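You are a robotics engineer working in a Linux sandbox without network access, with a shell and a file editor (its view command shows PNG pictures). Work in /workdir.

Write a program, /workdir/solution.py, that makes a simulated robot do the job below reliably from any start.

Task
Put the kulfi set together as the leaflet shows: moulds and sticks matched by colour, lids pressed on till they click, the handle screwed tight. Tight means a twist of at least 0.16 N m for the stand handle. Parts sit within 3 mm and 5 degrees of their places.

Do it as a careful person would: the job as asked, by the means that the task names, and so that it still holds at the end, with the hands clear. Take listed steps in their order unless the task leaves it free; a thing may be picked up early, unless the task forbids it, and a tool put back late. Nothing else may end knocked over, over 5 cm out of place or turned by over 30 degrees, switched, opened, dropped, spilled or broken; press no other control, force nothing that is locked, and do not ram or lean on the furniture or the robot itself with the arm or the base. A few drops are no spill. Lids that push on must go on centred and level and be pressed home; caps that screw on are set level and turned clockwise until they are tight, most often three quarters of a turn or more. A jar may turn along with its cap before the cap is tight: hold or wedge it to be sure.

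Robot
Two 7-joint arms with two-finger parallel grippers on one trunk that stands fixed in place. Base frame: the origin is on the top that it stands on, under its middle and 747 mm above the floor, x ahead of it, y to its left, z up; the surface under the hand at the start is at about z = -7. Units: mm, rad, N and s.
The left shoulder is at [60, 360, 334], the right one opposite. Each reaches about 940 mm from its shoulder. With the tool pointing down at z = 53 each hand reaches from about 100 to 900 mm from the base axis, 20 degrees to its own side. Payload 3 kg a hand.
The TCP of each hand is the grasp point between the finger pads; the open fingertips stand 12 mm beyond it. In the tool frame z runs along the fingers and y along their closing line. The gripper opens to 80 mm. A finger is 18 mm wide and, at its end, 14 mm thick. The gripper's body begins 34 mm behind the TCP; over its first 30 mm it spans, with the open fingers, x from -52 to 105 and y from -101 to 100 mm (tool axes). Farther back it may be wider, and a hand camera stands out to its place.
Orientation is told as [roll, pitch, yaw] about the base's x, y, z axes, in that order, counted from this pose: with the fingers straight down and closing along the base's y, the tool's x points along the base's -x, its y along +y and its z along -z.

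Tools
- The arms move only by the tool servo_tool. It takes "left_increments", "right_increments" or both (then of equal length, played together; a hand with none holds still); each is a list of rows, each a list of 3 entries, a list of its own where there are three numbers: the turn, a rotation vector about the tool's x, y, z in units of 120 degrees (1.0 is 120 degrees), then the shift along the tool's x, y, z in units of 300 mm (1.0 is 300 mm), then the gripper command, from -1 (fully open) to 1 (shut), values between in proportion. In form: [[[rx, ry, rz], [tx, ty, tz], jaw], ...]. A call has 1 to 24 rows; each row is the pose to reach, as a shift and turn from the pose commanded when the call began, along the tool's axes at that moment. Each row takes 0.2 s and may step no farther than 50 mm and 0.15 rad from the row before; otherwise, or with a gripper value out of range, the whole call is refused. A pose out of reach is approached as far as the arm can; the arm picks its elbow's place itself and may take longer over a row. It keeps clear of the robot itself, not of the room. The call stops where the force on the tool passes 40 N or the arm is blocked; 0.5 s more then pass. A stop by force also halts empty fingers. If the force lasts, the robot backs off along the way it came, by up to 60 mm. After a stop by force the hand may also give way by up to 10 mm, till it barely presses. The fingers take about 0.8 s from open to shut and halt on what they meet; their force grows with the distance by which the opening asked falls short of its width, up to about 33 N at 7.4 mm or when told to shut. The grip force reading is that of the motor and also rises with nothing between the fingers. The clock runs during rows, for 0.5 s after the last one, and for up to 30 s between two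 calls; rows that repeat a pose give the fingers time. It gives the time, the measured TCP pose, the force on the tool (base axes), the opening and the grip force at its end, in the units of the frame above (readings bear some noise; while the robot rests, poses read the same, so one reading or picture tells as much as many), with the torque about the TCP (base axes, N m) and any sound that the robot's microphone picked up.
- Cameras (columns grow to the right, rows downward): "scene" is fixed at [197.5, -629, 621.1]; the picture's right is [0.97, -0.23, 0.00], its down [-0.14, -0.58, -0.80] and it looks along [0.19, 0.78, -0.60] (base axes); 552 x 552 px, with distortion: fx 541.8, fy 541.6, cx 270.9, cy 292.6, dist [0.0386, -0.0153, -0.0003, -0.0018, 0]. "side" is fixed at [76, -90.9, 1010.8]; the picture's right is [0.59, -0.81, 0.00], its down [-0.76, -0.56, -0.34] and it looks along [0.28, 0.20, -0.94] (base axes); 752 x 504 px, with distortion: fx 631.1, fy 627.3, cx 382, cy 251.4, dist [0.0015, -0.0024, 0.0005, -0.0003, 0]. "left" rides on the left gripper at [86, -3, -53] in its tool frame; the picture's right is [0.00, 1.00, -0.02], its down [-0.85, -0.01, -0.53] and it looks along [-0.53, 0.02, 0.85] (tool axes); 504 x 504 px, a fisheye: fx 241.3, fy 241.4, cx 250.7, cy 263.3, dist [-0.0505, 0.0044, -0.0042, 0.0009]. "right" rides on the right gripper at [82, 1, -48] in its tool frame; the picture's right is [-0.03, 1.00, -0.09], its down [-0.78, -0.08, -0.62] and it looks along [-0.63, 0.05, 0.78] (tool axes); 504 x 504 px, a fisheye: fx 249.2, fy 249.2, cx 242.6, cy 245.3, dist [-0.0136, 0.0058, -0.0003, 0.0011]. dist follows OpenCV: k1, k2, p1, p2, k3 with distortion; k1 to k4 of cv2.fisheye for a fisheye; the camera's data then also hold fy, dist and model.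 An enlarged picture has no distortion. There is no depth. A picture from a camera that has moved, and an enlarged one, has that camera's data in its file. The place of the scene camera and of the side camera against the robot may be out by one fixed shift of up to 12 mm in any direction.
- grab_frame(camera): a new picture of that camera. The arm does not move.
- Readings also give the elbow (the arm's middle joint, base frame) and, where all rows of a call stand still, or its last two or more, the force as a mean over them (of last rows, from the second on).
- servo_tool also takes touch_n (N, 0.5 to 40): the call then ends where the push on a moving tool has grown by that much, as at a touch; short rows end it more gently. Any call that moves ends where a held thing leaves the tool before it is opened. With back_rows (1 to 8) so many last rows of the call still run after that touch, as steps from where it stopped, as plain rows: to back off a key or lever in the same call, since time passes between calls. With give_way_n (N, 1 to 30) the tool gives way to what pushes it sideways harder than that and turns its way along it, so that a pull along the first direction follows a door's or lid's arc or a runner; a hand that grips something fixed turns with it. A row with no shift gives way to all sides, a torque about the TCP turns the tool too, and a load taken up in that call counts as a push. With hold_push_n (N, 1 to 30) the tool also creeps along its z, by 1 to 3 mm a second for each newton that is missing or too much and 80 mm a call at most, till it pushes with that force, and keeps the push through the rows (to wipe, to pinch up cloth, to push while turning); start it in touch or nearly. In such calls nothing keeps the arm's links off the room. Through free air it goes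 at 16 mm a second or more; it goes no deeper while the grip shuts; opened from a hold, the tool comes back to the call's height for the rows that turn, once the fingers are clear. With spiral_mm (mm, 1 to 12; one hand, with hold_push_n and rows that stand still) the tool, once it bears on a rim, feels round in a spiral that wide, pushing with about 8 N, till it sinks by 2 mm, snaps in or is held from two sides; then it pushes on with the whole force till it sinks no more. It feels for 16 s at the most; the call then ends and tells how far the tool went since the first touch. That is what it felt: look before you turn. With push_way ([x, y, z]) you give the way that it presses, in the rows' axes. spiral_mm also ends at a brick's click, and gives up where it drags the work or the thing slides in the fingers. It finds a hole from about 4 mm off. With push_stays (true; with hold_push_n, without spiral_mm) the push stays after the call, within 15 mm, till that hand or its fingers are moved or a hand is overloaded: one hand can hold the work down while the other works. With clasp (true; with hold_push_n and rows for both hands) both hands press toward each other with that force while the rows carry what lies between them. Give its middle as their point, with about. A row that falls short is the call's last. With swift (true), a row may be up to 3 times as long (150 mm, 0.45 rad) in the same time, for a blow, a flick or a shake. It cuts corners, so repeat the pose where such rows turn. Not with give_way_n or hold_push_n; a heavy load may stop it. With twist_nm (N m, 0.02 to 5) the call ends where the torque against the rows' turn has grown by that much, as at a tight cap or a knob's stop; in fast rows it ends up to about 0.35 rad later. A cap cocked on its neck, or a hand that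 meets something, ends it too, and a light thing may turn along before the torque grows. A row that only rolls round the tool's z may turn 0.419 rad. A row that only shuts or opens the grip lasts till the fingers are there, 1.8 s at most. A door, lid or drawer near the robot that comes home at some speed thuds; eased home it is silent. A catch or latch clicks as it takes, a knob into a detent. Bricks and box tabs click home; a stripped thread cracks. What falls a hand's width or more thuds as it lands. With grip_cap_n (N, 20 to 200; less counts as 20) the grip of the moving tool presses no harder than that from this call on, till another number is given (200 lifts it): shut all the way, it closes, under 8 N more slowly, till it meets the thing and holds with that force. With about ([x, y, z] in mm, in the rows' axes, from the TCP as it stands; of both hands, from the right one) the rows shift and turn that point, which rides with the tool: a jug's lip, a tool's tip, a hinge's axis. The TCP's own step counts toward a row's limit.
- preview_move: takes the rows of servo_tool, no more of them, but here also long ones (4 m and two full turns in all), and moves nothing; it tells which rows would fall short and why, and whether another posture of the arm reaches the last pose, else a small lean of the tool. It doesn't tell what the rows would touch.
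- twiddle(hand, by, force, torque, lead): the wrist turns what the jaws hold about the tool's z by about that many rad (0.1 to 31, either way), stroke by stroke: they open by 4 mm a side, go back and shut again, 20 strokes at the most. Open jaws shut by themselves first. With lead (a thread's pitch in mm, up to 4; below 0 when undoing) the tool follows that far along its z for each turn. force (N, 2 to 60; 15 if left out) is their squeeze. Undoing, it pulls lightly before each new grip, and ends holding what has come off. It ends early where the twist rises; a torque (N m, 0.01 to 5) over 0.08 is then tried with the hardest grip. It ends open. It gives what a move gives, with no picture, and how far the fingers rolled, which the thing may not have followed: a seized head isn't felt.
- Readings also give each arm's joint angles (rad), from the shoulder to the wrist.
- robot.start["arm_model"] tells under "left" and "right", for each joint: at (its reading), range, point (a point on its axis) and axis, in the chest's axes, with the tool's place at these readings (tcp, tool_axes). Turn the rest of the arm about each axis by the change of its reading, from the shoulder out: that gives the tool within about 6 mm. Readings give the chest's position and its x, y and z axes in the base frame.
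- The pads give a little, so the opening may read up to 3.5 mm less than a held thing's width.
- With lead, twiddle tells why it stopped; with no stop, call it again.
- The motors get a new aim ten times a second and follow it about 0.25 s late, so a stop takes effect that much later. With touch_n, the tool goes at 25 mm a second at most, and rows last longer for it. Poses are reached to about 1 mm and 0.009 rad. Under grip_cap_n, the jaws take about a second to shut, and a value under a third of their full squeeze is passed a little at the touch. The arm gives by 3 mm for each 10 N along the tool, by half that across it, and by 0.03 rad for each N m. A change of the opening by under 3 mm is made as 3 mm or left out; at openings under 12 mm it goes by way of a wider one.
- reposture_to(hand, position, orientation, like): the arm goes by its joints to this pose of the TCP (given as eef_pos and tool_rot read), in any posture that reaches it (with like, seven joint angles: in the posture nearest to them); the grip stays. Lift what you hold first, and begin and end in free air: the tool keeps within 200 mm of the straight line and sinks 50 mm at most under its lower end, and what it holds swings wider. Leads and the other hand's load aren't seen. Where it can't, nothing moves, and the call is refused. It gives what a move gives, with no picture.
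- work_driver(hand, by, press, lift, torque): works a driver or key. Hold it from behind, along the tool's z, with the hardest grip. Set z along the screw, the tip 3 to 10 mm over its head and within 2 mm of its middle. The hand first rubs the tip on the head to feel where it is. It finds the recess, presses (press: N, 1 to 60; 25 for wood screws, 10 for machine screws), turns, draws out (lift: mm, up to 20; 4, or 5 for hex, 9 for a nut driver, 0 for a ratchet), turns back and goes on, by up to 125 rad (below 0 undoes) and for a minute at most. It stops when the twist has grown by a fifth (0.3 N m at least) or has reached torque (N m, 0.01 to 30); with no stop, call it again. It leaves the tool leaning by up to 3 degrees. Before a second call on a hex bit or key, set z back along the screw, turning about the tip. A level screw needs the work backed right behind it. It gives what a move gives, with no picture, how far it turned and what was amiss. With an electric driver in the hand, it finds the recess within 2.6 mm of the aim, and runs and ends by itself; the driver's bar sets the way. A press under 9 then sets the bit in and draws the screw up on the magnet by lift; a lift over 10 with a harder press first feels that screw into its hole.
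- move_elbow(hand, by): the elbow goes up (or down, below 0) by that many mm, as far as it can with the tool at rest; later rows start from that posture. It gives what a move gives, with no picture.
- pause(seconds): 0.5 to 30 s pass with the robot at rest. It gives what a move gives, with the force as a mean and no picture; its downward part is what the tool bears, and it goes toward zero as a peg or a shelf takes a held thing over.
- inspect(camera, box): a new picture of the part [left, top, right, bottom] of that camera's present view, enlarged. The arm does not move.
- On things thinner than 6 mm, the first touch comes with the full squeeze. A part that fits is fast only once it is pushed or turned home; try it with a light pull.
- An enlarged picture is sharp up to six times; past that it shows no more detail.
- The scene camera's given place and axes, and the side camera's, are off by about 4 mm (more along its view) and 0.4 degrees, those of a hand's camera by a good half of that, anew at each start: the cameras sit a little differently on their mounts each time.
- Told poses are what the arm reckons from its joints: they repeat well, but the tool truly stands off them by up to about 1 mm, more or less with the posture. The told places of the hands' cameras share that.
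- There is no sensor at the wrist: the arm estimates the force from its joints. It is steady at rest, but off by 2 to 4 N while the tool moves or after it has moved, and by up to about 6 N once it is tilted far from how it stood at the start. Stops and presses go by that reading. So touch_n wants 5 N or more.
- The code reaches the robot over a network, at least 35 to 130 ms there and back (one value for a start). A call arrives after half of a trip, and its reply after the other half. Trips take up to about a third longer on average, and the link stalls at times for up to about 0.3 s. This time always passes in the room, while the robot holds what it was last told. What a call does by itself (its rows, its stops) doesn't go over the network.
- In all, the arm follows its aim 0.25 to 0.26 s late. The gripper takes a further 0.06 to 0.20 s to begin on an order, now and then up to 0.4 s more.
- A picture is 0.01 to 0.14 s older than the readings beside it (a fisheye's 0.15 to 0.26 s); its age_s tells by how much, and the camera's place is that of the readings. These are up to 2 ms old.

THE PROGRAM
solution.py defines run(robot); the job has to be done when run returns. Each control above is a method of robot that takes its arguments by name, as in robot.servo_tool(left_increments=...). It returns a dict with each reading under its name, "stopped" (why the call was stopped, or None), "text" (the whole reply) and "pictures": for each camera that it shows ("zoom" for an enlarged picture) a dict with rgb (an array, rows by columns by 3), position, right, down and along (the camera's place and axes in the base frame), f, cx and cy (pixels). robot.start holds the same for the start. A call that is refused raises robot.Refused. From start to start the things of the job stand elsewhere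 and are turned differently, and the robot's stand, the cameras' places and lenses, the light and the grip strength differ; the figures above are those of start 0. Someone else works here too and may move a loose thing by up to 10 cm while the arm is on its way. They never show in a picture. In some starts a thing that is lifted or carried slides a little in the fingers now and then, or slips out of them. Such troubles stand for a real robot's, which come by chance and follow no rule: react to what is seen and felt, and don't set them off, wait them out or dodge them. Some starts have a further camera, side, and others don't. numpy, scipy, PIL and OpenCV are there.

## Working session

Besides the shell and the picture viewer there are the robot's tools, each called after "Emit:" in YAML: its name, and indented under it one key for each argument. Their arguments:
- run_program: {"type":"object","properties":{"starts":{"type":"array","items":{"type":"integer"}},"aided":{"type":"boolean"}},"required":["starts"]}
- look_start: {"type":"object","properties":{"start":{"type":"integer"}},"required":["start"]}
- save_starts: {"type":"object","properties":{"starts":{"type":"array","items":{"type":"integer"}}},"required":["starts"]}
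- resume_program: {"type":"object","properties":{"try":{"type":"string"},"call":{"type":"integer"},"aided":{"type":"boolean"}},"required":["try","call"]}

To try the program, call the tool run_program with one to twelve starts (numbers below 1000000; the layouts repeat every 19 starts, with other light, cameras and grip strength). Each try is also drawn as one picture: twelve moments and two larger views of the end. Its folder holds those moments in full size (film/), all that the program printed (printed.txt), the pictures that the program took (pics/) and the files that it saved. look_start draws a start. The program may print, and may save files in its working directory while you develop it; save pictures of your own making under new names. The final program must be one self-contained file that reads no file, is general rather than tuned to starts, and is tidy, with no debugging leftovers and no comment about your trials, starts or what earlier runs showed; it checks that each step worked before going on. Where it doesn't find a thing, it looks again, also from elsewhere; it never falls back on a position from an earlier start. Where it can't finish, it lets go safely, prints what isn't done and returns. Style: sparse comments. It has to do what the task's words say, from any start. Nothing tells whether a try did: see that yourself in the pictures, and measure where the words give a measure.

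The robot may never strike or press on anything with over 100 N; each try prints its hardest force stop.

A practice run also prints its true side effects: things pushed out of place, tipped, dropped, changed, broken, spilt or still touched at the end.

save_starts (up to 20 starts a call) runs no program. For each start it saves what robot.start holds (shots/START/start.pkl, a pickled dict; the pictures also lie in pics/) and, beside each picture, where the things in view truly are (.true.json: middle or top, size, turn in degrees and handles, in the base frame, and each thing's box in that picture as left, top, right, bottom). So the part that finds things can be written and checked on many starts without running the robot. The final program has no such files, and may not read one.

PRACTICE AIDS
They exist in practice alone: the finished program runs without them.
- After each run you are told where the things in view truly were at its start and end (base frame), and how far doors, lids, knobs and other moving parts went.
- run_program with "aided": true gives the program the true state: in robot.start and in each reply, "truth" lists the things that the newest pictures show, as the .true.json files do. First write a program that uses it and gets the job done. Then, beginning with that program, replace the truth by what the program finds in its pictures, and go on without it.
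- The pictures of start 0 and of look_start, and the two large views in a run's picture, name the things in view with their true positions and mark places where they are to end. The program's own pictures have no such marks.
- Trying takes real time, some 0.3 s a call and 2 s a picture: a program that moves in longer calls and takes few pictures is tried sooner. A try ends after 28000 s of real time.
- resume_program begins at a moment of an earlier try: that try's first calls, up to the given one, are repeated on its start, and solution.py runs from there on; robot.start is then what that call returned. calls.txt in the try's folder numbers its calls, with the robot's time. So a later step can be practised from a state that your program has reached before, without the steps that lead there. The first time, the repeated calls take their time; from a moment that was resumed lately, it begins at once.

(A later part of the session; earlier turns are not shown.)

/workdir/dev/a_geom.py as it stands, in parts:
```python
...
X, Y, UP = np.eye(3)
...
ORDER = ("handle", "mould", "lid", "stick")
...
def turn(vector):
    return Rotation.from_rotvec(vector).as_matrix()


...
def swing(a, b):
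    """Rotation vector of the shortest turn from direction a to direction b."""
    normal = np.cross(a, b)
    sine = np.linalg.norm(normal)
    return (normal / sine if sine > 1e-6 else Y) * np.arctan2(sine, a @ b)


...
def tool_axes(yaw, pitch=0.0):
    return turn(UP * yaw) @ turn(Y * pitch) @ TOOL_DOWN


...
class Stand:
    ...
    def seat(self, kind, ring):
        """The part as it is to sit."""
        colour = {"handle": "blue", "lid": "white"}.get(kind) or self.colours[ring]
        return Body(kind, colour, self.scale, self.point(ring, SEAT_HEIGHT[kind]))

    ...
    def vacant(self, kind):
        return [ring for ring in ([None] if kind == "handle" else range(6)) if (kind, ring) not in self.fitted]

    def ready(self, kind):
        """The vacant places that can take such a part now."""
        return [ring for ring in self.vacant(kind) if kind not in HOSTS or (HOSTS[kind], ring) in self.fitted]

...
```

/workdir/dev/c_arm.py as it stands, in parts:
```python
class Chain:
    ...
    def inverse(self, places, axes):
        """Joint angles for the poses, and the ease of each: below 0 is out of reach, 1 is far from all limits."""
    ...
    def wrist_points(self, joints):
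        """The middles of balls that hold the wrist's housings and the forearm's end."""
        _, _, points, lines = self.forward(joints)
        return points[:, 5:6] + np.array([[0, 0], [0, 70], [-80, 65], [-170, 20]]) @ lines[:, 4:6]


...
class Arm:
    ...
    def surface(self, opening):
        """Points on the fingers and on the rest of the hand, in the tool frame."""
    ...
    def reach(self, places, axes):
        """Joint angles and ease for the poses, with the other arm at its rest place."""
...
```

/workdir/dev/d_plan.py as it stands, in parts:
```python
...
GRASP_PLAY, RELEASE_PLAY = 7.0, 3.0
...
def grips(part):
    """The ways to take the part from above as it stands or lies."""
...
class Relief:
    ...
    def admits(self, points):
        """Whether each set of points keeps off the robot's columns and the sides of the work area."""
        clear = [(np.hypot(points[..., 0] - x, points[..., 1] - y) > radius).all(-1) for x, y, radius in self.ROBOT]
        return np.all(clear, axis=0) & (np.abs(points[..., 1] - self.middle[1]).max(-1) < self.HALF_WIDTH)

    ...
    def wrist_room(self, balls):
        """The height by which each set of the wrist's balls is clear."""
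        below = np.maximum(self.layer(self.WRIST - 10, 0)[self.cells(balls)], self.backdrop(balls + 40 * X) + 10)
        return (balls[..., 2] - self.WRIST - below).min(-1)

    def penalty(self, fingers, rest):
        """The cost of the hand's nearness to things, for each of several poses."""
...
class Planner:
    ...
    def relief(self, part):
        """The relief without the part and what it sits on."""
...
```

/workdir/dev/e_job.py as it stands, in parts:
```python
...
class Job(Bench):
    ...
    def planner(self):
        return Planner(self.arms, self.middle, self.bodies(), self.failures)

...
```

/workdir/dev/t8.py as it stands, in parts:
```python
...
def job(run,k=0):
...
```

```bash
cd /workdir && cat dev/e_job.py
```

```text
class Bench:
    """What is known of the table, and the ways to get about on it and to look at it."""

    def __init__(self, robot):
        self.arms = left, right = Arm(robot, "left"), Arm(robot, "right")
        left.other, right.other = right, left
        self.parked = set()
        self.stand = None
        self.middle = np.array([300.0, 0.0, 0.0])
        self.loose, self.unsure, self.mistakes, self.sockets, self.views = [], [], [], [], []
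        self.secured = set()

    def bodies(self):
        if not self.views:
            return [Body("unknown", None, 1, self.middle)]
        return self.stand.solids() + self.loose + self.sockets

    def travel(self, arm, place, axes):
        """Takes the hand up and over everything, to the pose or to the lowest safe place above it."""
        relief = Relief(self.middle, self.bodies())
        points = np.vstack(arm.surface(80) + ((arm.held.hull(),) if arm.held else ()))
        place = place + UP * max(relief.headroom(place + points @ axes.T), 0)
        change = arm.chain.inverse(place[None], axes[None])[0][0] - arm.joints
        joints = arm.joints + np.outer(np.linspace(0, 1, 41), change)
        places, turns = arm.chain.forward(joints)[:2]
        safe = places[:, 2] + np.maximum(relief.headroom(places[:, None] + points @ turns.swapaxes(1, 2)),
                                         30 - relief.wrist_room(arm.chain.wrist_points(joints)))
        pace = max(np.linalg.norm(np.diff(places, axis=0), axis=1).max() / 36,
                   np.linalg.norm(rotvec(turns[1:] @ turns[:-1].swapaxes(1, 2)), axis=1).max() / 0.13)
        first, last = max(arm.place[2], safe.max()), max(place[2], safe.max())
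        shares = eased(int(1.5 * (40 * pace + abs(last - first) / 100)) + 2)
        places, turns = arm.chain.forward(arm.joints + np.outer(shares, change))[:2]
        places[:, 2] = first + shares * (last - first)
        self.parked.discard(arm)
        arm.follow(arm.line(np.r_[arm.place[:2], first], arm.axes, 30))
        arm.follow(list(zip(places, turns)))
        arm.move(place, axes, 30)

    def park(self, arm):
        if arm not in self.parked:
            self.travel(arm, arm.rest_place, TOOL_DOWN)
            self.parked.add(arm)

    def bring(self, arm, place, axes):
        self.park(arm.other)
        if abs(arm.joints[2]) > 1.05:
            self.travel(arm, np.array([470, arm.outward * 250, 330.0]), TOOL_DOWN)
            arm.untwist()
        self.travel(arm, np.array(place, float), axes)

    def overview(self, arm):
        if not arm.held and arm.opening < 80:
            arm.set_jaws(80)
        view = arm.look()
        view.mask_hand([arm.carried(view.tool)] if arm.held else [])
        return view

    def bounds(self):
        return (110, self.middle[0] + 300), (self.middle[1] - 600, self.middle[1] + 600)

    def spot_stand(self, views):
        """Finds the stand in these pictures. Tells whether it did."""
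        moves = freedom([3, 3, 0 if self.stand else 10], [0, 0, 0.04])
        fits = [fit_outline([view], search_stand(view, self.bounds(), self.stand), moves) for view in views]
        fits = [fit for fit in fits if fit[1] > 0.6 and sorted(fit[0].colours) == sorted(2 * RING_COLOURS)]
        if fits:
            self.stand = max(fits, key=lambda fit: fit[1])[0]
        return bool(fits)

    def find_stand(self):
        self.stand = None
        for ahead, aside in ((420, 200), (480, 300), (380, 140)):
            views = []
            for arm in sorted(self.arms, key=lambda arm: arm.outward * arm.place[1]):
                self.travel(arm, np.array([ahead, arm.outward * aside, 280.0]), tool_axes(0, 0.35))
                views.append(self.overview(arm))
            if self.spot_stand(views):
                break
        else:
            raise Trouble("the stand is nowhere to be seen")
        self.middle = self.stand.foot
        for arm, least in zip(self.arms, (350, 470)):
            x, y, _ = arm.chain.shoulder
            aside = arm.outward * max(arm.outward * self.middle[1] + 470, least)
            arm.rest_place = np.array([x + np.sqrt(480 ** 2 - min((aside - y) ** 2, 1.2e5)), aside, 300])

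    def vantage_poses(self, arm, point, count):
        """Tool poses from which the camera sees the point in ways as different as can be."""
        yaw, pitch, distance = (v.ravel() for v in np.meshgrid(np.radians(np.arange(0, 360, 15)),
                                                               [-0.15, 0.2, 0.45], [200, 300]))
        axes = np.array([tool_axes(*angles) for angles in zip(yaw, pitch)])
        places = point - distance[:, None] * (axes @ arm.eye_axes[:, 2]) - axes @ arm.eye
        points = places[:, None] + np.vstack(arm.surface(80)) @ axes.swapaxes(1, 2)
        relief = Relief(self.middle, self.bodies())
        places[:, 2] += np.maximum(relief.headroom(points), 0)
        joints, ease = arm.reach(places, axes)
        rows = np.flatnonzero((ease > 0.3) & relief.admits(points) & (points[..., 0].max(1) < relief.far + 110))
        if len(rows) < count:
            return []
        traits = np.c_[axes.reshape(-1, 9), 3 * pitch, distance / 80][rows]
        chosen = [0]
        while len(chosen) < count:
            chosen.append(np.linalg.norm(traits[:, None] - traits[chosen], axis=2).min(1).argmax())
        return [(places[row], axes[row]) for row in sorted(rows[chosen], key=lambda row: joints[row, 6])]

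    def calibrate(self):
        """Measures the stand's place and size, and the errors of the hand cameras' given places."""
        sightings = []
        for arm in self.arms:
            for pose in self.vantage_poses(arm, self.stand.centre, 6):
                self.bring(arm, *pose)
                rough, _ = fit_outline([arm.look()], self.stand, freedom([6, 6, 8], [0, 0, 0.03]))
                view = arm.zoom(rough)
                stand, quality = fit_outline([view], rough, freedom([2, 2, 3], [0.02] * 3))
                if quality > 0.6:
                    self.stand = rough
                    sightings.append((self.arms.index(arm), view, stand.ring_centres()))
        if min(Counter(sighting[0] for sighting in sightings)[index] for index in range(2)) < 4:
            raise Trouble("the stand's rings can't be made out")
        self.stand, errors = adjust(self.stand, sightings)
        self.middle = self.stand.foot
        for arm, error in zip(self.arms, errors):
            arm.eye_error = error

    def wanted(self):
        """How many parts of each kind and colour have to lie about."""
        counts = Counter((kind, self.stand.seat(kind, ring).colour) for kind in ORDER for ring in self.stand.vacant(kind))
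        return counts - Counter((arm.held.kind, arm.held.colour) for arm in self.arms if arm.held)

    def survey(self):
        """Looks over the whole table and finds the stand and the loose parts."""
        views = []
        for ahead, offsets in ((70, (390, 240, 90)), (170, (430, 300, 160, 30))):
            for arm in sorted(self.arms, key=lambda arm: arm in self.parked):
                for offset in offsets[::-1] if arm not in self.parked else offsets:
                    place = [max(self.middle[0], 310) + ahead, self.middle[1] + arm.outward * offset, 260]
                    self.bring(arm, place, tool_axes(0, 0.35))
                    views.append(self.overview(arm))
            if self.spot_stand(views):
                standing, self.unsure = find_parts(views, self.wanted(), self.stand, self.bounds(), self.mistakes)
                self.loose, self.views = standing + self.unsure, views
                for part in standing:
                    self.note_socket(part)
                if len(self.loose) == sum(self.wanted().values()):
                    break
        if self.views is not views:
            raise Trouble("the stand is nowhere to be seen")

    def note_socket(self, part):
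        """A stick that stands on the tray does so in a socket."""
        if part.kind == "stick" and part.upright and part.foot[2] < self.middle[2] + 12:
            self.sockets = [socket for socket in self.sockets if np.linalg.norm(socket.foot - part.foot) > 20]
            self.sockets.append(Body("socket", None, part.scale, part.foot + 25 * (part.axis - UP)))

    def examine(self, guess):
        """Measures from several sides a part that seems to have fallen."""
        arm = min(self.arms, key=lambda arm: (not self.vantage_poses(arm, guess.centre, 3), bool(arm.held),
                                              abs(np.linalg.norm(guess.centre - arm.chain.shoulder) - 560)))
        views = []
        for pose in self.vantage_poses(arm, guess.centre, 3):
            self.bring(arm, *pose)
            self.overview(arm)
            views.append(arm.zoom(guess, 25))
            views[-1].mask_hand([arm.carried(views[-1].tool)] if arm.held else [])
        self.loose.remove(guess)
        self.unsure.remove(guess)
        search = PartSearch(views or self.views, guess.at(self.stand.foot), self.bodies())
        options = search.refined([(0.7, guess)] + search.tumbled(guess.centre[:2, None] + [-55, 55]))
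        score, part = max(options, key=lambda option: option[0])
        if score < 0.65:
            self.mistakes.append(guess)
            raise Trouble(f"what looked like the {guess} is something else")
        self.book(part)

    def book(self, part):
        """Enters a part that has been measured as home or as loose."""
        ring = self.stand.ring_at(part)
        seat = self.stand.seat(part.kind, ring)
        level = min(part.height, self.stand.scale * ENTRY_HEIGHT["stick"] - (seat.foot - self.stand.foot)[2])
        miss = part.foot + level * (part.axis - UP) - seat.foot
        if (np.hypot(*miss[:2]) < 3.2 and abs(miss[2]) < 2.2 and part.colour == seat.colour
                and ring in self.stand.ready(part.kind)
                and (part.kind in ("mould", "stick") or (part.kind, ring) in self.secured)):
            self.stand.fitted.add((part.kind, ring))
        else:
            self.loose.append(part)

    def locate(self, arm, part, error, lean=0.003):
        """Measures a part from close by."""
        view = arm.zoom(part)
        blockers = [body for body in self.bodies() if not body.resembles(part)]
        blockers += [arm.carried(view.tool)] if arm.held else []
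        if part.upright:
            lean = max(lean, 0.02) if part.kind == "stick" else lean
            moves = freedom([error, error, error / 2], [lean, lean, 0])
        else:
            moves = freedom([error, error, 0.4], [0.01, 0.01, 0.04])
        found, quality = fit_outline([view], part, moves, blockers)
        if quality < 0.5:
            self.mistakes.append(part)
            raise Trouble(f"the {part} is not where it was")
        return found

    def locate_stand(self, arm, view, error):
        blockers = self.loose + ([arm.carried(view.tool)] if arm.held else [])
        stand, quality = fit_outline([view], self.stand, freedom([error, error, 0], [0, 0, error / 60]), blockers)
        if quality < 0.5:
            raise Trouble("the stand is not where it was")
        self.stand = stand

    def locate_held(self, arm):
        """Measures how the part sits in the fingers. Tells whether it has slid in them."""

        def fit(view, part, slack):
            place, axes = view.tool
            if part.kind == "mould":
                view = view.unsquashed(np.clip((arm.width + 1.8) / arm.grip.width, 0.94, 1))
            moves = freedom([1.0 * slack, 0.3, 1.5 * slack], [0.008, 0.025 * slack, 0.008], axes)
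            return fit_outline([view], part, moves, pivot=place + PAD_MIDDLE * axes[:, 2]) + (view.tool,)

        view = arm.zoom(arm.carried(arm.measured))
        part, quality, tool = fit(view, arm.carried(view.tool), 1)
        if quality < 0.72:
            view = arm.look()
            place, axes = view.tool
            turned = [arm.carried(view.tool).moved(0, angle * axes[:, 1], place) for angle in np.arange(-0.8, 0.9, 0.2)]
            rough = max((fit(view, part, 3.5) for part in turned), key=lambda result: result[1])[0]
            again = fit(arm.zoom(rough), rough, 1.5)
            if again[1] > quality + 0.08:
                part, quality, tool = again
        if quality < 0.4:
            return False
        arm.attach(part, tool)
        lean = np.arctan2(arm.held.axis[0], -arm.held.axis[2])
        planned = arm.held.at(arm.grip.foot, UP @ tool_axes(0, arm.grip.lean))
        slid = np.linalg.norm(arm.held.top - planned.top) > 3 or arm.held.axis @ planned.axis < np.cos(0.07)
        if slid:
            arm.grip = arm.grip._replace(foot=tuple(arm.held.foot), lean=lean)
        return slid


class Job(Bench):
    """The steps of the assembly."""

    MOST_TROUBLES, MOST_STEPS = 25, 130
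    HOVER = {"handle": 25, "mould": 25, "lid": 38, "stick": 14}

    def __init__(self, robot):
        super().__init__(robot)
        self.attempt, self.failures = [], []
        self.steps = iter(range(self.MOST_STEPS))

    def planner(self):
        return Planner(self.arms, self.middle, self.bodies(), self.failures)

    def free_spots(self, part):
        """Flat places, the roomiest first, where the part can be set down."""
        x, y, z = self.middle
        grid = ground_grid(((150, x + 190), (y - 420, y + 420)), 2, z)
        spots = grid[roughness(self.views, grid, part.radii[0] + 13) < 0.035]
        spots = spots[(spots[:, 0] > 190) & (spots[:, 0] < x + 150) & (np.abs(spots[:, 1] - y) < 380)]
        others = [body for body in self.bodies() if body is not part]
        room = np.min([np.linalg.norm(spots[:, None, :2] - body.hull()[:, :2], axis=2).min(1) for body in others], axis=0)
        room[np.linalg.norm((spots - self.stand.foot)[:, :2], axis=1) < self.stand.radius] = 0
        chosen = []
        while len(chosen) < 16 and room.max(initial=0) > part.radius + 8:
            chosen.append(spots[room.argmax()] + UP * TRAY_FLOOR / 2)
            room[np.linalg.norm(spots - chosen[-1], axis=1) < 45] = 0
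        return chosen

    def goal_sets(self, planner, part):
        """Ever wider choices of where to bring the part: its seats, places to stand it, places to lay it."""
        seats = (self.stand.seat(part.kind, ring) for ring in self.stand.ready(part.kind))
        goals = {seat: 0.0 for seat in seats if seat.colour == part.colour}
        yield goals
        spots = feet = self.free_spots(part)
        if part.kind == "stick":
            feet = [socket.foot for socket in self.sockets if not any(map(part.at(socket.foot).resembles, self.loose))]
        goals = planner.extended(goals, [part.at(foot) for foot in feet])
        yield goals
        bearings = [] if part.kind == "lid" else np.radians(np.arange(0, 360, 45))
        yield planner.extended(goals, [part.laid(spot, bearing) for spot in spots[:6] for bearing in bearings])

    def choose(self, kind):
        """The easiest transfer of a part of this kind, by way of stopovers where no arm can do it in one go."""
        planner = self.planner()
        choices = {part: self.goal_sets(planner, part) for part in self.loose if part.kind == kind}
        if not choices:
            raise Trouble(f"no further {kind} is to be seen")
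        for good_enough in (7, 18, np.inf):
            best = min((planner.transfer(part, next(goals)) for part, goals in choices.items()),
                       key=lambda plan: plan.cost + 4 * plan.part.upright)
            if best.cost < good_enough:
                return best
        raise Trouble(f"no {kind} can be reached")

    def fetch(self, plan):
        arm, grip, part = plan.arm, plan.grip, plan.part
        self.attempt = [(arm, plan.start)]
        self.bring(arm, plan.start.place, plan.start.axes)
        arm.set_jaws(grip.width + GRASP_PLAY)
        arm.clicked = False

        def aim():
            rotation = turn(swing(plan.part.axis, part.axis))
            place = part.foot + rotation @ (plan.start.place - plan.part.foot)
            arm.move(np.r_[place[:2], arm.place[2]], rotation @ plan.start.axes)
            return place

        arm.look()
        part = self.locate(arm, part, 4)
        hover = np.r_[aim()[:2], part.hull()[:, 2].max() + FINGERTIP + 18]
        if arm.place[2] > hover[2] + 1 and arm.feel(hover):
            raise Trouble(f"the hand met something above the {part}")
        arm.settle()
        part = self.locate(arm, part, 2)
        place = aim()
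        if arm.feel(place - 3 * grip.lands * UP, 6 if grip.lands else 8, gentle=9 if grip.lands else 4):
            if arm.place[2] > place[2] + 4:
                raise Trouble(f"the hand met something beside the {part}")
            arm.move(arm.place + 0.6 * UP)
        arm.set_jaws(0)
        if not -6 < arm.width - grip.width < 3:
            arm.set_jaws(grip.width + GRASP_PLAY)
            raise Trouble(f"the fingers missed the {part}")
        self.loose.remove(plan.part)
        self.note_socket(part)
        arm.grip = grip
        arm.attach(part, arm.measured)
        arm.held = arm.held.at(arm.held.foot * [1, 0, 1], unit(arm.held.axis * [1, 0, 1]))
        ring = self.stand.ring_at(part)
        rest = self.stand.seat(part.kind, ring).foot - part.foot
        if part.kind in ("handle", "lid") and grip.final and np.hypot(*rest[:2]) < 4 and -rest[2] < self.depth(part) - 3:
            if self.push_home(arm, arm.place + rest * UP):
                return self.finish(arm, ring)
        arm.move(arm.place + 40 * (part.axis if part.upright else UP), step=12)

    def deliver(self, arm):
        planner = self.planner()
        for goals, good_enough in zip(self.goal_sets(planner, arm.held), (4, 14, np.inf)):
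            cost, goal, end = planner.delivery(arm, goals)
            if cost < good_enough:
                break
        else:
            raise Trouble(f"there is no place for the {arm.held}")
        self.attempt = [(arm, end)]
        self.bring(arm, end.place, end.axes)
        view = arm.look()
        if self.locate_held(arm):
            return
        if goals[goal]:
            self.set_down(arm, goal)
        else:
            ring = self.stand.ring_at(goal)
            self.locate_stand(arm, view, 4)
            self.fit_in(arm, ring)

    def align(self, arm, goal):
        """Brings the held part in line above `goal`. Gives the tool's place once the part is down there."""
        axes = turn(swing(arm.carried().axis, goal.axis)) @ arm.axes
        place = goal.foot - axes @ arm.held.foot
        arm.move(place + UP * (arm.carried().foot - goal.foot)[2], axes, 10)
        return place

    def release(self, arm):
        part, arm.held = arm.carried(arm.measured), None
        self.loose.append(part)
        arm.set_jaws(arm.grip.width + RELEASE_PLAY)
        arm.move(np.r_[arm.place[:2], part.hull()[:, 2].max() + FINGERTIP + 25], step=15)
        return self.loose.pop()

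    def set_down(self, arm, spot):
        if arm.feel(self.align(arm, spot) + (45 if spot.kind == "stick" else 25) * UP):
            raise Trouble(f"something is in the way of the {spot}")
        arm.settle()
        self.locate_held(arm)
        place = self.align(arm, spot)
        if not arm.feel(place - 8 * UP, 6, gentle=16) or arm.place[2] > place[2] + 6:
            raise Trouble(f"the {spot} found no flat place")
        arm.move(arm.place + 0.3 * UP)
        self.loose.append(spot.at(self.release(arm).foot, spot.axis))

    def depth(self, part):
        """How far a part goes into its seat."""
        return self.stand.scale * (ENTRY_HEIGHT[part.kind] - SEAT_HEIGHT[part.kind])

    def target(self, arm, kind, ring):
        """The seat of the held part, measured on what it goes into."""
        if kind not in HOSTS:
            self.locate_stand(arm, arm.zoom(self.stand), 1.5)
            return self.stand.seat(kind, ring)
        seat, host = self.stand.seat(kind, ring), self.stand.seat(HOSTS[kind], ring)
        self.stand.fitted.remove((host.kind, ring))
        found = self.locate(arm, host, 1.5)
        self.stand.fitted.add((host.kind, ring))
        return seat.at(seat.foot + (found.top - host.top) * [1, 1, 0])

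    def fit_in(self, arm, ring):
        seat = self.stand.seat(arm.held.kind, ring)
        hover = self.align(arm, seat) + UP * (self.depth(seat) + self.HOVER[seat.kind])
        if arm.place[2] > hover[2] + 1 and arm.feel(hover):
            raise Trouble(f"something is in the way of the {seat}")
        for _ in range(3):
            arm.settle()
            if self.locate_held(arm):
                return
            if self.push_home(arm, self.align(arm, self.target(arm, seat.kind, ring))):
                return self.finish(arm, ring)
            arm.move(np.r_[arm.place[:2], hover[2]], step=15)
        raise Trouble(f"the {seat} does not go in")

    def push_home(self, arm, place):
        """Lowers the held part into its seat by touch. Tells whether it got there."""
        kind, depth = arm.held.kind, self.depth(arm.held)
        if not arm.feel(place - 7 * UP, 6, gentle=min(depth, 6) + 13):
            return False
        short = arm.place[2] - place[2]
        if kind == "handle":
            return short < depth - 3
        if kind == "lid":
            for force in (24, 31, 36):
                if arm.clicked or short > depth - 1:
                    break
                arm.feel(arm.place - 19 * UP, force, gentle=19)
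            return arm.clicked or arm.place[2] - place[2] < 0.8
        if kind == "stick" and short < depth - 8:
            arm.feel(place - 10 * UP, 14, gentle=19)
            return arm.place[2] - place[2] < 2.5
        return short < 1.6

    def finish(self, arm, ring):
        """Lets go of a part that has gone into its seat, and checks that it is home."""
        kind = arm.held.kind
        if kind == "handle":
            self.screw_tight(arm)
        else:
            self.secured.add((kind, ring))
            self.release(arm)
        self.loose.append(self.stand.seat(kind, ring))
        self.locate_stand(arm, arm.look(), 4)
        part = self.locate(arm, self.stand.seat(kind, ring), 2, lean=0.03)
        self.loose.pop()
        self.book(part)

    def screw_tight(self, arm):
        upright = turn(swing(arm.axes[:, 2], -UP)) @ arm.axes
        knob = arm.carried().foot[2] + GRIP_SITES["handle"][0][0] * self.stand.scale + PAD_MIDDLE
        centred = np.r_[self.stand.foot[:2], knob]
        arm.held = None
        if np.linalg.norm(centred - arm.place) > 2 or arm.axes[2, 2] > -np.cos(0.03):
            arm.set_jaws(arm.grip.width + GRASP_PLAY)
            arm.move(centred, upright, 10)
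        for _ in range(4):
            arm.twiddle(12, TIGHT_TORQUE)
            if arm.reply["stopped"]:
                break
        if "torque asked" in (arm.reply["stopped"] or ""):
            self.secured.add(("handle", None))
        arm.move(arm.place + 45 * UP, step=15)

    def assemble(self):
        self.survey()
        for _ in self.steps:
            kinds = [kind for kind in ORDER if self.stand.vacant(kind)]
            if not kinds:
                return
            unsure = [part for part in self.unsure if part.kind == kinds[0]]
            loaded = [arm for arm in self.arms if arm.held and arm.held.kind == kinds[0]]
            if unsure:
                self.examine(unsure[0])
            elif loaded:
                self.deliver(loaded[0])
            else:
                self.fetch(self.choose(kinds[0]))

    def put_aside(self, arm):
        spots = self.free_spots(arm.held)
        poses = [arm.held.at(spot) for spot in spots if arm.held.kind != "stick"]
        poses += [arm.held.laid(spot, bearing) for spot in spots[:4] for bearing in np.radians(np.arange(0, 360, 60))]
        cost, goal, end = self.planner().delivery(arm, {pose: 1 if pose.upright else 5 for pose in poses})
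        if cost < np.inf:
            self.bring(arm, end.place, end.axes)
            self.set_down(arm, goal)
        elif spots:
            self.bring(arm, spots[0], TOOL_DOWN)
            arm.feel(spots[0], 6)
            self.release(arm)

    def leave(self):
        """Empties the hands and takes them clear."""
        for arm in sorted(self.arms, key=lambda arm: arm in self.parked):
            for step in [self.put_aside] * 2 + [self.park] * 2:
                if arm.held or step == self.park:
                    try:
                        step(arm)
                    except Trouble as trouble:
                        print(f"While leaving: {trouble}.")

    def run(self):
        calibrated = False
        for _ in range(self.MOST_TROUBLES):
            try:
                if not calibrated:
                    self.find_stand()
                    self.calibrate()
                    calibrated = True
                self.assemble()
                break
            except Trouble as trouble:
                print(f"Looking again: {trouble}.")
                self.failures, self.attempt = self.failures + self.attempt, []
        self.leave()
        if not calibrated:
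            print("Not done: the stand could not be measured, so no part is fitted.")
            return
        missing = [str(self.stand.seat(kind, ring)) for kind in ORDER for ring in self.stand.vacant(kind)]
        print(f"Not done: {', '.join(missing)}." if missing else "The kulfi set is assembled.")


def run(robot):
    Job(robot).run()
```

```bash
cd /workdir && cat dev/z_debug.py dev/t8.py dev/ed.py dev/rec.py dev/tr.py dev/shape.py; ls runs
```

```text
# ---------------------------------------------------------------- debug wrappers (never in the final file)
import pickle, time, traceback
np.set_printoptions(suppress=True, precision=1, linewidth=200)
_D = dict(n=0, t=0.0, log=[], rec=[], job=None, truth=None)
def _log(*a): _D['log'].append(f"[{_D['n']} {_D['t']:.0f}s] " + ' '.join(str(x) for x in a))
def _plain(o):
    if isinstance(o, Body): return ('B', o.kind, o.colour, o.scale, o.foot, o.axis)
    if isinstance(o, Stand): return ('S', o.foot, o.axes, o.scale, o.colours, set(o.fitted))
    if isinstance(o, View): return ('V', o._n, o._pic, o.position, o.axes, o.tool, o.opening, o._grey)
    if isinstance(o, (list, tuple)): return [_plain(x) for x in o]
    return o
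class _Spy:
    def __init__(s, r): s._r = r; s.start = r.start; s.Refused = r.Refused
    def __getattr__(s, name):
        f = getattr(s._r, name)
        def call(**kw):
            r = f(**kw); _D['n'] += 1; _D['t'] = r.get('time', _D['t'])
            if r.get('truth'): _D['truth'] = r['truth']
            heard = [l for l in r['text'].split('\n') if 'heard' in l or 'rolled' in l or 'out of reach' in l]
            if 'out of reach' in r['text'] or name == 'reposture_to': heard += [r[k + '_joint angles'] for k in ('left', 'right')] + [r[k + '_eef_pos'] for k in ('left', 'right')]
            st = r.get('stopped')
            if heard or (st and 'as much as was asked' not in st): _log('  !!', name, st, heard)
            return r
        return call
_vi = View.__init__
def _view_init(s, picture, position, axes, tool, opening, grey):
    _vi(s, picture, position, axes, tool, opening, grey); s._n = _D['n']; s._grey = grey
    s._pic = {k: v for k, v in picture.items() if k != 'rgb'}
View.__init__ = _view_init
def _true(b):
    T = [t for t in _D['truth'] or [] if t['name'].endswith(b.kind if isinstance(b, Body) else 'stand')]
    if not T: return ''
    t = min(T, key=lambda t: np.linalg.norm(np.array(t['centre']) - b.centre)); d = b.centre - t['centre']
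    return f" err{d if isinstance(b, Body) else d[:2]} tt{t['tilt']}" if np.linalg.norm(d[:2]) < 20 else ''
_fit = fit_outline
def fit_outline(view, thing, moves, blockers=(), pivot=None):
    out, q = _fit(view, thing, moves, blockers, pivot)
    who = [f.name for f in traceback.extract_stack()[:-1] if f.name[0] != '<' and f.name != 'fit'][-1]
    if who == 'refined': return out, q
    view = view[0]
    _D['rec'].append(('fit', who, _plain([view, thing, moves, blockers, pivot, out, q]), _D['truth']))
    ex = f"tilt{np.degrees(np.linalg.norm(swing(thing.axis, out.axis))):.1f}/{np.degrees(np.arccos(min(1,out.axis[2]))):.1f}" if isinstance(out, Body) else f"yaw{np.degrees(out.yaw - thing.yaw):.1f}"
    if who != 'calibrate' and (who != 'spot_stand' or q < .7): _log('  fit', who, thing if isinstance(thing, Body) else 'stand', f"q{q:.2f} d{out.centre - thing.centre} {ex}{_true(out)}")
    return out, q
def _wrap(cls, name, before=None, after=None):
    f = getattr(cls, name)
    def g(s, *a, **k):
        if before: before(s, *a, **k)
        t0 = time.process_time(); r = f(s, *a, **k); _D['cpu'] = time.process_time() - t0
        if after: after(s, r, *a, **k)
        return r
    setattr(cls, name, g)
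_wrap(Arm, 'feel', after=lambda s, r, place, force=8, gentle=0: (r or gentle) and _log('  feel', force, 'touch' if r else 'free', 'left over', s.measured[0] - place, 'F', np.array(s.reply[s.side + '_contact_force'])))
_wrap(Arm, 'set_jaws', after=lambda s, r, o: o == 0 and _log('  width', s.width, 'q', np.round(s.joints, 2).tolist()))
_wrap(Job, 'choose', after=lambda s, p, kind: _log('PLAN', p.part, p.part.foot, f'az{p.part.axis[2]:.2f}', p.arm.side, f"lean{np.degrees(p.grip.lean):.0f} w{p.grip.width:.1f} cost{p.cost:.1f}/{p.start.cost:.1f} cpu{_D['cpu']:.0f}"))
_wrap(Job, 'fit_in', before=lambda s, arm, ring: _log(' SEAT', arm.held, ring, 'q', np.round(arm.joints, 2).tolist()))
_wrap(Job, 'set_down', before=lambda s, arm, spot: _log(' STAGE', arm.held, spot.foot, 'q', np.round(arm.joints, 2).tolist()))
_wrap(Job, 'calibrate', after=lambda s, r: _log('CALIB', s.stand.foot, f"dia{178 * s.stand.scale:.1f} yaw{np.degrees(s.stand.yaw):.1f}", *[np.r_[a.eye_error[:3], 1000 * a.eye_error[3:]] for a in s.arms]))
def _surveyed(s, r):
    _D['rec'].append(('survey', '', _plain([s.views, s.stand, s.loose, dict(s.wanted()), s.middle]), _D['truth']))
    _log('SURVEY', len(s.views), 'views', len(s.loose), 'of', sum(s.wanted().values()), f"cpu{_D['cpu']:.0f} stand", s.stand.foot, '|', ' '.join(f"{p.colour[0]}{p.kind[0]}{'~' if p in s.unsure else ''}{p.centre[0]:.0f},{p.centre[1]:.0f}" for p in s.loose))
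_wrap(Job, 'survey', after=_surveyed)
_wrap(Job, 'book', after=lambda s, r, p: _log('  BOOK', p, 'loose' if p in s.loose else 'home', p.foot - s.stand.seat(p.kind, s.stand.ring_at(p)).foot, f'tilt{np.degrees(p.tilt):.1f}', _true(p)))
def _refined(s, r, o):
    _D['rec'].append(('refined', '', _plain([s.views, s.model, s.blockers, o, r]), _D['truth']))
    _log('  refined', s.model, len(s.views), *[f'{b[0]:.2f}({a[0]:.2f}){b[1].centre.round()}t{np.degrees(b[1].tilt):.0f}' for a, b in sorted(zip(o, r), key=lambda x: -x[1][0])[:3]])
_wrap(PartSearch, 'refined', after=_refined)
_adj = adjust
def adjust(stand, sightings):
    _D['rec'].append(('adjust', '', _plain([stand, sightings]), _D['truth'])); return _adj(stand, sightings)
def _trouble_init(s, m): Exception.__init__(s, m); _log('TROUBLE', m)
Trouble.__init__ = _trouble_init
Job.MOST_TROUBLES = _MOST
_run = run
def run(robot):
    try: _run(_Spy(robot))
    except Exception: _log(traceback.format_exc()); print(traceback.format_exc()[-700:])
    finally:
        open('log.txt', 'w').write('\n'.join(_D['log']) + '\n'); pickle.dump(_D['rec'], open('rec.pkl', 'wb'))
        print('calls', _D['n'], 'time', _D['t'])
# offline planner test on the first survey of runs:  t8.py runs...
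from rec import *
import time,types
np.set_printoptions(suppress=True,precision=0,linewidth=200)
def job(run,k=0):
    s=int(run.split('start')[1]); st=pickle.load(open(f'shots/{s%19}/start.pkl','rb'))
    J=Job(types.SimpleNamespace(start=st))
    w,(V,stand,loose,wanted,mid),truth=list(records(run,'survey'))[k]
    for v in V: v.mask_hand()
    J.stand,J.loose,J.views,J.middle=stand,loose,V,mid; J.truth=truth; J.want=wanted
    for p in loose: J.note_socket(p)
    sp=J.spot_stand; J.travel=lambda *a:None; J.overview=lambda a:None
    def fake(v): J.stand=stand; return True
    J.spot_stand=fake; J.find_stand(); J.spot_stand=sp; J.middle=mid
    return J
def play(J,kinds=ORDER,once=False):
    o=[]; J.bring=lambda *a:None; J.locate_held=lambda a:False; J.locate_stand=lambda *a:None
    def fi(arm,ring): J.stand.fitted.add((arm.held.kind,ring)); o.append(f'>{ring}')
    def sd(arm,spot): J.loose.append(spot); o.append(f'>{"" if spot.upright else "~"}{spot.foot[:2]}')
    J.fit_in,J.set_down=fi,sd
    try:
      for kind in kinds:
        while J.stand.vacant(kind) and len(o)<70:
            n=len(J.stand.fitted)
            p=J.choose(kind); J.loose.remove(p.part); a=p.arm; a.grip=p.grip; a.held=p.part; a.look=lambda:None
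            o.append(f" {kind[0]}:{a.side[0]}{np.degrees(p.grip.lean):.0f}({p.cost:.1f})")
            try: J.deliver(a)
            finally: a.held=None
            if once and len(J.stand.fitted)>n: return ''.join(o)
    except Trouble as e: o.append(' TROUBLE '+str(e))
    return ''.join(o)
if __name__=='__main__':
  for run in sys.argv[1:]:
    J=job(run); t0=time.time()
    st,fa=find_parts(J.views,J.want,J.stand,J.bounds(),[]); print(run,J.middle,len(st),len(fa),'%.1fs'%(time.time()-t0)); J.loose=st+fa
    t0=time.time(); print('  ',play(J),'%.1fs'%(time.time()-t0))
def sub(p,*pairs):
    p='/workdir/dev/'+p; s=open(p).read()
    for a,b in pairs:
        assert s.count(a)>=1,(p,a); s=s.replace(a,b)
    open(p,'w').write(s)
def func(p,name,text,indent=4):
    """replace a def (method if indent=4) by text"""
    import re
    p='/workdir/dev/'+p; s=open(p).read()
    m=list(re.finditer(r'^'+' '*indent+r'def '+name+r'\(.*\n(?:(?:'+' '*(indent+1)+r'.*)?\n)*',s,re.M)); assert len(m)==1,(name,len(m)); m=m[0]
    old=m.group(0); tail=old[len(old.rstrip('\n')):]
    open(p,'w').write(s[:m.start()]+(text.strip('\n')+tail if text else '')+s[m.end():])
# offline access to rec.pkl of debug runs
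import sys,glob,pickle; sys.path.insert(0,'/workdir/dev')
import clean; from clean import *
from sheet import sheet
np.set_printoptions(suppress=True,precision=2,linewidth=200)
import json,functools
@functools.cache
def index(run):
    o={}
    for f in sorted(glob.glob(f'{run}/pics/*.json')):
        if 'true' not in f: d=json.load(open(f)); o[key(d)]=f[:-4]+'png'
    return o
def key(d): return tuple(round(float(x),3) for x in [*d['position'],d['f'],d['cx'],d.get('age_s',0)])
def image(run,pic):
    return cv2.imread(index(run)[key(pic)])[...,::-1].copy()
def build(run,o):
    if isinstance(o,tuple) and o and o[0]=='B': return Body(*o[1:])
    if isinstance(o,tuple) and o and o[0]=='S':
        s=Stand(o[1],0,o[3],o[4]); s.axes=o[2]; s.fitted=o[5]; return s
    if isinstance(o,tuple) and o and o[0]=='V':
        pic=dict(o[2]); pic['rgb']=cv2.imdecode(pic['enc'],1) if 'enc' in pic else image(run,pic)
        v=View(pic,*o[3:]); v.n=o[1]; v.raw=pic['rgb']; return v
    if isinstance(o,list): return [build(run,x) for x in o]
    return o
def records(run,typ=None,who=None,kind=None,n=None):
    for t,w,data,truth in pickle.load(open(f'{run}/rec.pkl','rb')):
        if typ and t!=typ or who and w not in who.split(','): continue
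        if kind and (data[1][1] if data[1][0]=='B' else 'stand')!=kind: continue
        if n and data[0][1] not in n: continue
        yield w,build(run,data),truth
def overlay(view,things,blockers=(),label='',k=2,cols=((0,255,0),(0,0,255),(255,255,0))):
    im=view.raw[...,::-1].astype(np.float32); im=np.clip(255*(im/max(np.percentile(im,98),60))**0.8,0,255).astype(np.uint8)
    im=cv2.resize(im,None,fx=k,fy=k,interpolation=cv2.INTER_CUBIC)
    for i,t in enumerate(things):
        p,_,_=t.outline(view.position); p=p[view.shows(p,t.solids(),blockers)]
        for u,v in (view.project(p)+.5)*k-.5: cv2.circle(im,(int(round(u)),int(round(v))),2,cols[i%len(cols)],-1)
    im=im[::-1,::-1].copy(); cv2.putText(im,f'{view.n} {label}',(6,36),0,1.2,(0,255,255),2); return im
if __name__=='__main__':
    # rec.py run n1,n2,.. [ncols width]
    run=sys.argv[1]; ns=[int(x) for x in sys.argv[2].split(',')]; ims=[]
    for w,(v,thing,moves,bl,pivot,out,q),truth in records(run,'fit',n=ns):
        ims.append(overlay(v,[out],bl,f'{w} q{q:.2f}'))
    n,w=(int(sys.argv[3]),int(sys.argv[4])) if len(sys.argv)>3 else (3,520)
    cv2.imwrite('my/a.png',sheet(ims,min(n,len(ims)),w,w))
# tr.py run namepart : truth history (changes only)
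import sys,pickle,numpy as np
last={}
for t,w,data,truth in pickle.load(open(f'{sys.argv[1]}/rec.pkl','rb')):
    n=data[0][1] if t=='fit' else None
    for x in truth or []:
        if sys.argv[2] in x['name']:
            c=np.array(x['centre']); L=last.setdefault(x['name'],[])
            m=[e for e in L if np.linalg.norm(e[0]-c)<8]
            if m and np.linalg.norm(m[0][0]-c)<float(sys.argv[3] if len(sys.argv)>3 else .7) and m[0][1]==x['tilt']: continue
            if m: m[0][:]=c,x['tilt']
            else: L.append([c,x['tilt']])
            if c[2]<float(sys.argv[4] if len(sys.argv)>4 else 70): print(n,w,x['name'],np.round(c,1),x['tilt'])
# shape.py kind runs... : fits profile vertices to recorded zooms, poses tied to the truth
from rec import *
kind=sys.argv[1]; data=[]
for run in sys.argv[2:]:
    for w,(v,thing,moves,bl,pivot,out,q),truth in records(run,'fit',kind=kind):
        T=[t for t in truth or [] if t['name'].endswith(kind) and np.linalg.norm(t['centre']-out.centre)<8]
        if q>0.45 and v.fisheye is None and out.upright: data.append([v,out,bl,np.array(T[0]['centre']) if T else None,w,run])
data=data[::max(1,len(data)//70)]
print(len(data),'views',sum(d[3] is not None for d in data))
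nP=len(PROFILES[kind]); P0=np.array(PROFILES[kind]+CIRCLES.get(kind,[]),float); P=P0.copy()
for it,blur in enumerate([.6,.5,.4,.3,.25,.2,.2,.2]):
    PROFILES[kind]=[tuple(p) for p in P[:nP]]
    if len(P)>nP: CIRCLES[kind]=[tuple(p) for p in P[nP:]]
    sig=np.full(P.shape,1.5); sig[0,1]=1e-3; sig[nP-1,1]=0.02
    H=np.diag(1/sig.ravel()**2); g=H@(P0-P).ravel(); sup=np.zeros(len(P)); cnt=np.zeros(len(P)); keep=[]
    for d in data:
        v,b,bl,c=d[:4]; b=d[1]=b.at(b.foot,b.axis)
        pts,nrm,off,wt=v.edges(b,bl,1.5)
        tr=wt*np.exp(-.5*(off/blur)**2); k=tr.argmax(1); r=np.arange(len(pts)); tr,off=tr[r,k],off[r,k]
        lv=(pts-b.foot)@b.axis; rad=pts-b.foot-lv[:,None]*b.axis; rz=np.c_[np.linalg.norm(rad,axis=1),lv]/b.scale
        W=(np.linalg.norm(rz[:,None]-P,axis=2)<1e-4).astype(float); on=W.any(1)
        sup+=W.T@(tr>.15); cnt+=W.sum(0)
        for j in range(nP): W[~on,j]=np.interp(rz[~on,1],P[:nP,1],np.eye(nP)[j])
        Js=(W[:,:,None]*np.c_[(unit(rad)*nrm).sum(1),nrm@b.axis][:,None]*b.scale).reshape(len(pts),-1)
        Jp=np.c_[nrm,np.cross(pts-b.centre,nrm)[:,:2]]; w=tr/.4**2
        pr=np.diag(np.r_[[1/.6**2 if c is not None else 1e-2]*3,[1/(.02 if 'held' in d[4] or kind=='stick' else .004)**2]*2]); pm=np.r_[c-b.centre if c is not None else np.zeros(3),swing(b.axis,UP)[:2]]
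        A=(Jp.T*w)@Jp+pr; B=(Jp.T*w)@Js; a=(Jp.T*w)@off+pr@pm
        H+=(Js.T*w)@Js-B.T@np.linalg.solve(A,B); g+=(Js.T*w)@off-B.T@np.linalg.solve(A,a); keep.append((A,B,a))
    dP=np.linalg.solve(H,g); P+=dP.reshape(-1,2)
    for j in range(1,nP): P[j,1]=max(P[j,1],P[j-1,1]+.02)
    for d,(A,B,a) in zip(data,keep):
        x=np.linalg.solve(A,a-B@dP); d[1]=d[1].moved(x[:3],np.r_[x[3:],0],d[1].centre)
sd=np.sqrt(np.diag(np.linalg.inv(H))).reshape(-1,2)
for j in range(len(P)): print(P0[j],'->',P[j],'+-',sd[j],'support %.2f of %d'%(sup[j]/max(cnt[j],1),cnt[j]))
for run in sys.argv[2:]:
    E=np.array([d[1].centre-d[3] for d in data if d[3] is not None and d[5]==run])
    if len(E): print(run,len(E),E.mean(0),E.std(0))
002_start0
003_start0
004_start0
005_start0
006_start0
007_start0
008_start0
008_start10
008_start12
008_start13
008_start17
008_start2
008_start5
008_start6
009_start0
009_start13
009_start6
010_start0
011_start0
012_start0
012_start10
012_start12
012_start17
012_start2
012_start5
013_start0
```

View /workdir/start0/pics/000_side.png

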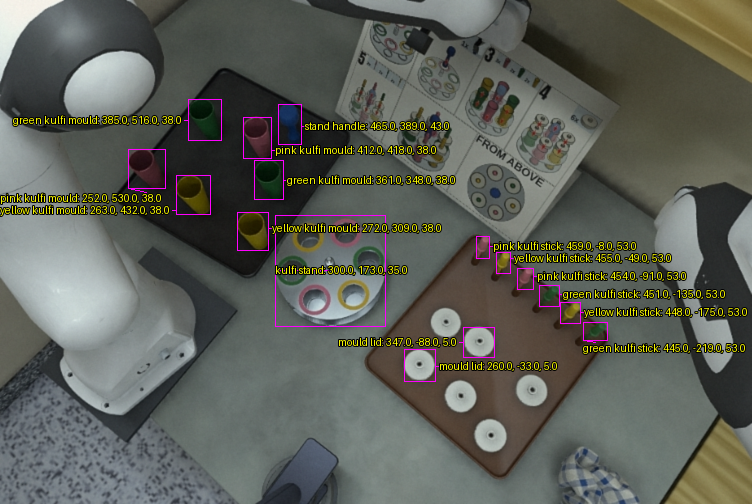

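```bash
cd /workdir && cat > dev/why.py <<'E'
from t8 import *
def why(J,part,arm,grip,P=None):
    P=P or J.planner(); relief=P.relief(part)
    spins=np.radians(np.arange(0,360,7.5))+np.arctan2(part.axis[1],part.axis[0])
    axes=turn(swing(UP,part.axis))@turn(np.outer(spins,UP))@tool_axes(0,grip.lean); places=part.foot-axes@grip.foot
    play=GRASP_PLAY if part in P.bodies else RELEASE_PLAY
    F,R=(places[:,None]+pts@axes.swapaxes(1,2) for pts in arm.surface(grip.width+play))
    pen=relief.penalty(F,R); out=np.array(['.']*len(spins))
    out[np.isfinite(pen)]=[str(min(int(p),9)) for p in pen[np.isfinite(pen)]]
    for lift,c in ((170,'H'),(70,'h'),(0,'r')):
        j,e=arm.reach(places+lift*UP,axes); out[e<=0]='o'
    for lift,c in ((170,'H'),(70,'h'),(0,'r')):
        j,e=arm.chain.inverse(places+lift*UP,axes); out[e<=0]=c
        sp=np.minimum(j-arm.chain.low,arm.chain.high-j); out[sp[:,6]<.3]='7'
    balls=arm.chain.wrist_points(j); ok=np.char.isdigit(out)
    out[ok&(relief.wrist_room(balls)<=0)]='w'
    out[ok&(relief.HALF_WIDTH-50-np.abs(balls[...,1]-J.middle[1]).max(1)<=0)]='a'
    out[~np.isfinite(pen)]='.'; out[~relief.admits(R)]=','
    return ''.join(out)
def table(J,part,arms=None):
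    print(part,part.foot)
    for arm in arms or J.arms:
        for g in grips(part): print(' ',arm.side[0],'%4.0f'%np.degrees(g.lean),int(g.final),why(J,part,arm,g))
if __name__=='__main__':
    J=job(sys.argv[1]); print(J.middle,J.stand.colours,J.stand.yaw); print(play(J))
    kind=[k for k in ORDER if J.stand.vacant(k)][0]
    for p in J.loose:
        if p.kind==kind: table(J,p); break
    for r in J.stand.ready(kind)[:int(sys.argv[2])]: table(J,J.stand.seat(kind,r))
E
export OMP_NUM_THREADS=1; (python dev/why.py runs/012_start0 2 > /tmp/a.txt &  python dev/why.py runs/012_start12 3 > /tmp/b.txt; wait; cat /tmp/a.txt; grep -v " 0 [.,rhHo0-9wa]\{48\}" /tmp/b.txt)
```

```text
[300. 173.  -7.] ['pink', 'yellow', 'green', 'pink', 'yellow', 'green'] 0.24228359834089971
 h:r-36(12.7)>[192.  61.] h:r0(0.0)>None m:l24(1.3)>0 m:l36(1.5)>4 m:l-24(5.3)>5 m:l12(6.9)>[448. 213.] m:r0(2.0)>3 m:l48(15.0)>[192.  67.] m:r36(5.1)>1 TROUBLE no mould can be reached
green mould [360. 349.  -3.]
  l  -48 1 ,,,,r.........ww.................100000rrrrr,,,,
  l  -36 1 ,,r7777.....7777www..........ww00000000rrrrrrr,,
  l  -24 1 rrr7777.....777777777......10000000000hrrrrrrrrr
  l  -12 1 rrrr77777777777777777700000000000000hhhhhhrrrrrr
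  l    0 1 rrrrrrrrrrrrrr777777777rrrrrrrrrrrrrrrrrrrrrrrrr
  l   12 1 000000000000hhhhhwrrrrrrrrrrrrrhhhhhh00000000000
  l   24 1 00000000000000hrrrrrrrrrrrrrrrrrrhh0000000000000
  l   36 1 wwwwwww00000000rrrrrrr,,,,rrrrrrrrww0000wwwwwwww
  l   48 1 .........100000rrrrr,,,,,,,,rrrrrrwwwwww........
  r  -48 1 ,,,,ww........oo.................rr777777777,,,,
  r  -36 1 ,,ooooo.....oooooooo.........rrrrrr77777777777,,
  r  -24 1 oooooooo....oooooooor.......rrrrrrr77777777777Ho
  r  -12 1 oooooooooooooooooooHrrrrrrrrrrrrrrr7777777777rHH
  r    0 1 rrrrrrrrrrrrrrrrrrrrrrrrrrrrrrrrrrr777777777rrrr
  r   12 1 rrrrrrrrrrrrrrrrrrrrrrHHooooooooooo77777777Hrrrr
  r   24 1 rrrrrrrrrrrrrrrrrrrrrrHoooooooooooww777777oorrrr
  r   36 1 rrrrrrrrrrrrrrrrrrrrrr,,,,oooooooowwww77oooorrrr
  r   48 1 .........rrrrrrrrrrr,,,,,,,,orhrrrrrwroo........
green mould [257. 218.  -1.]
  l  -48 1 ,,,,,,,,.......................w...,,,,,,,,,,,,,
  l  -36 1 ,,,,w...........................r..,,,,,,,,,,,,,
  l  -24 1 .,,,.............................r.,,,r,,,,,,,,,
  l  -12 1 rrr...............................rrrrrrrrrrrrrr
  l    0 1 ............www......rrr............rr.........r
  l   12 1 ..........rrr7........rrrrr.....................
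  l   24 1 .........r.,,,r,,,,,,,,,.,,,....................
  l   36 1 ........r..,,,,,,,,,,,,,,,,,r...................
  l   48 1 .......w...,,,,,,,,,,,,,,,,,,,,,................
  r  -48 1 ,,,,,,,,.......................r...,,,,,,,,,,,,,
  r  -36 1 ,,,,7...........................o..,,,,,,,,,,,,,
  r  -24 1 .,,,.............................o.,,,7,,,,,,,,,
  r  -12 1 ooo...............................oo77777777777o
  r    0 1 ............ooo......ooo............77.........o
  r   12 1 ..........oooo........ooooo.....................
  r   24 1 .........o.,,,o,,,,,,,,,.,,,....................
  r   36 1 ........o..,,,,,,,,,,,,,,,,,r...................
  r   48 1 .......r...,,,,,,,,,,,,,,,,,,,,,................
[387. 130.  -7.] ['pink', 'yellow', 'green', 'pink', 'yellow', 'green'] 0.5488368864751283
 h:r0(0.0)>None m:r12(0.5)>5 m:r12(0.5)>1 m:r12(0.7)>3 m:r36(4.5)>0 m:r0(4.5)>4 m:r0(4.8)>2 TROUBLE no lid can be reached
white lid [346. 326.  -3.]
  l    0 1 hhhhhhhhhhhhhwwwwwwwwwhhhhhhhhhhhhhhhhhhhhhhhhhh
  r    0 1 ooooooooooooooooooooooooooooooooooo777777777oooo
white lid [438. 160.  71.]
  l    0 1 wwwww.wwwww...........ww.........ww...........ww
  r    0 1 00011110014...........82.........77...........82
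white lid [386. 188.  71.]
  l    0 1 ......wwwwwwwwwwwww...........ww.........ww.....
  r    0 1 ......8210011110028...........82.........77.....
white lid [335. 157.  71.]
  l    0 1 .ww...........wwwwwww.wwwww...........ww........
  r    0 1 .24...........8200011110024...........77........
```

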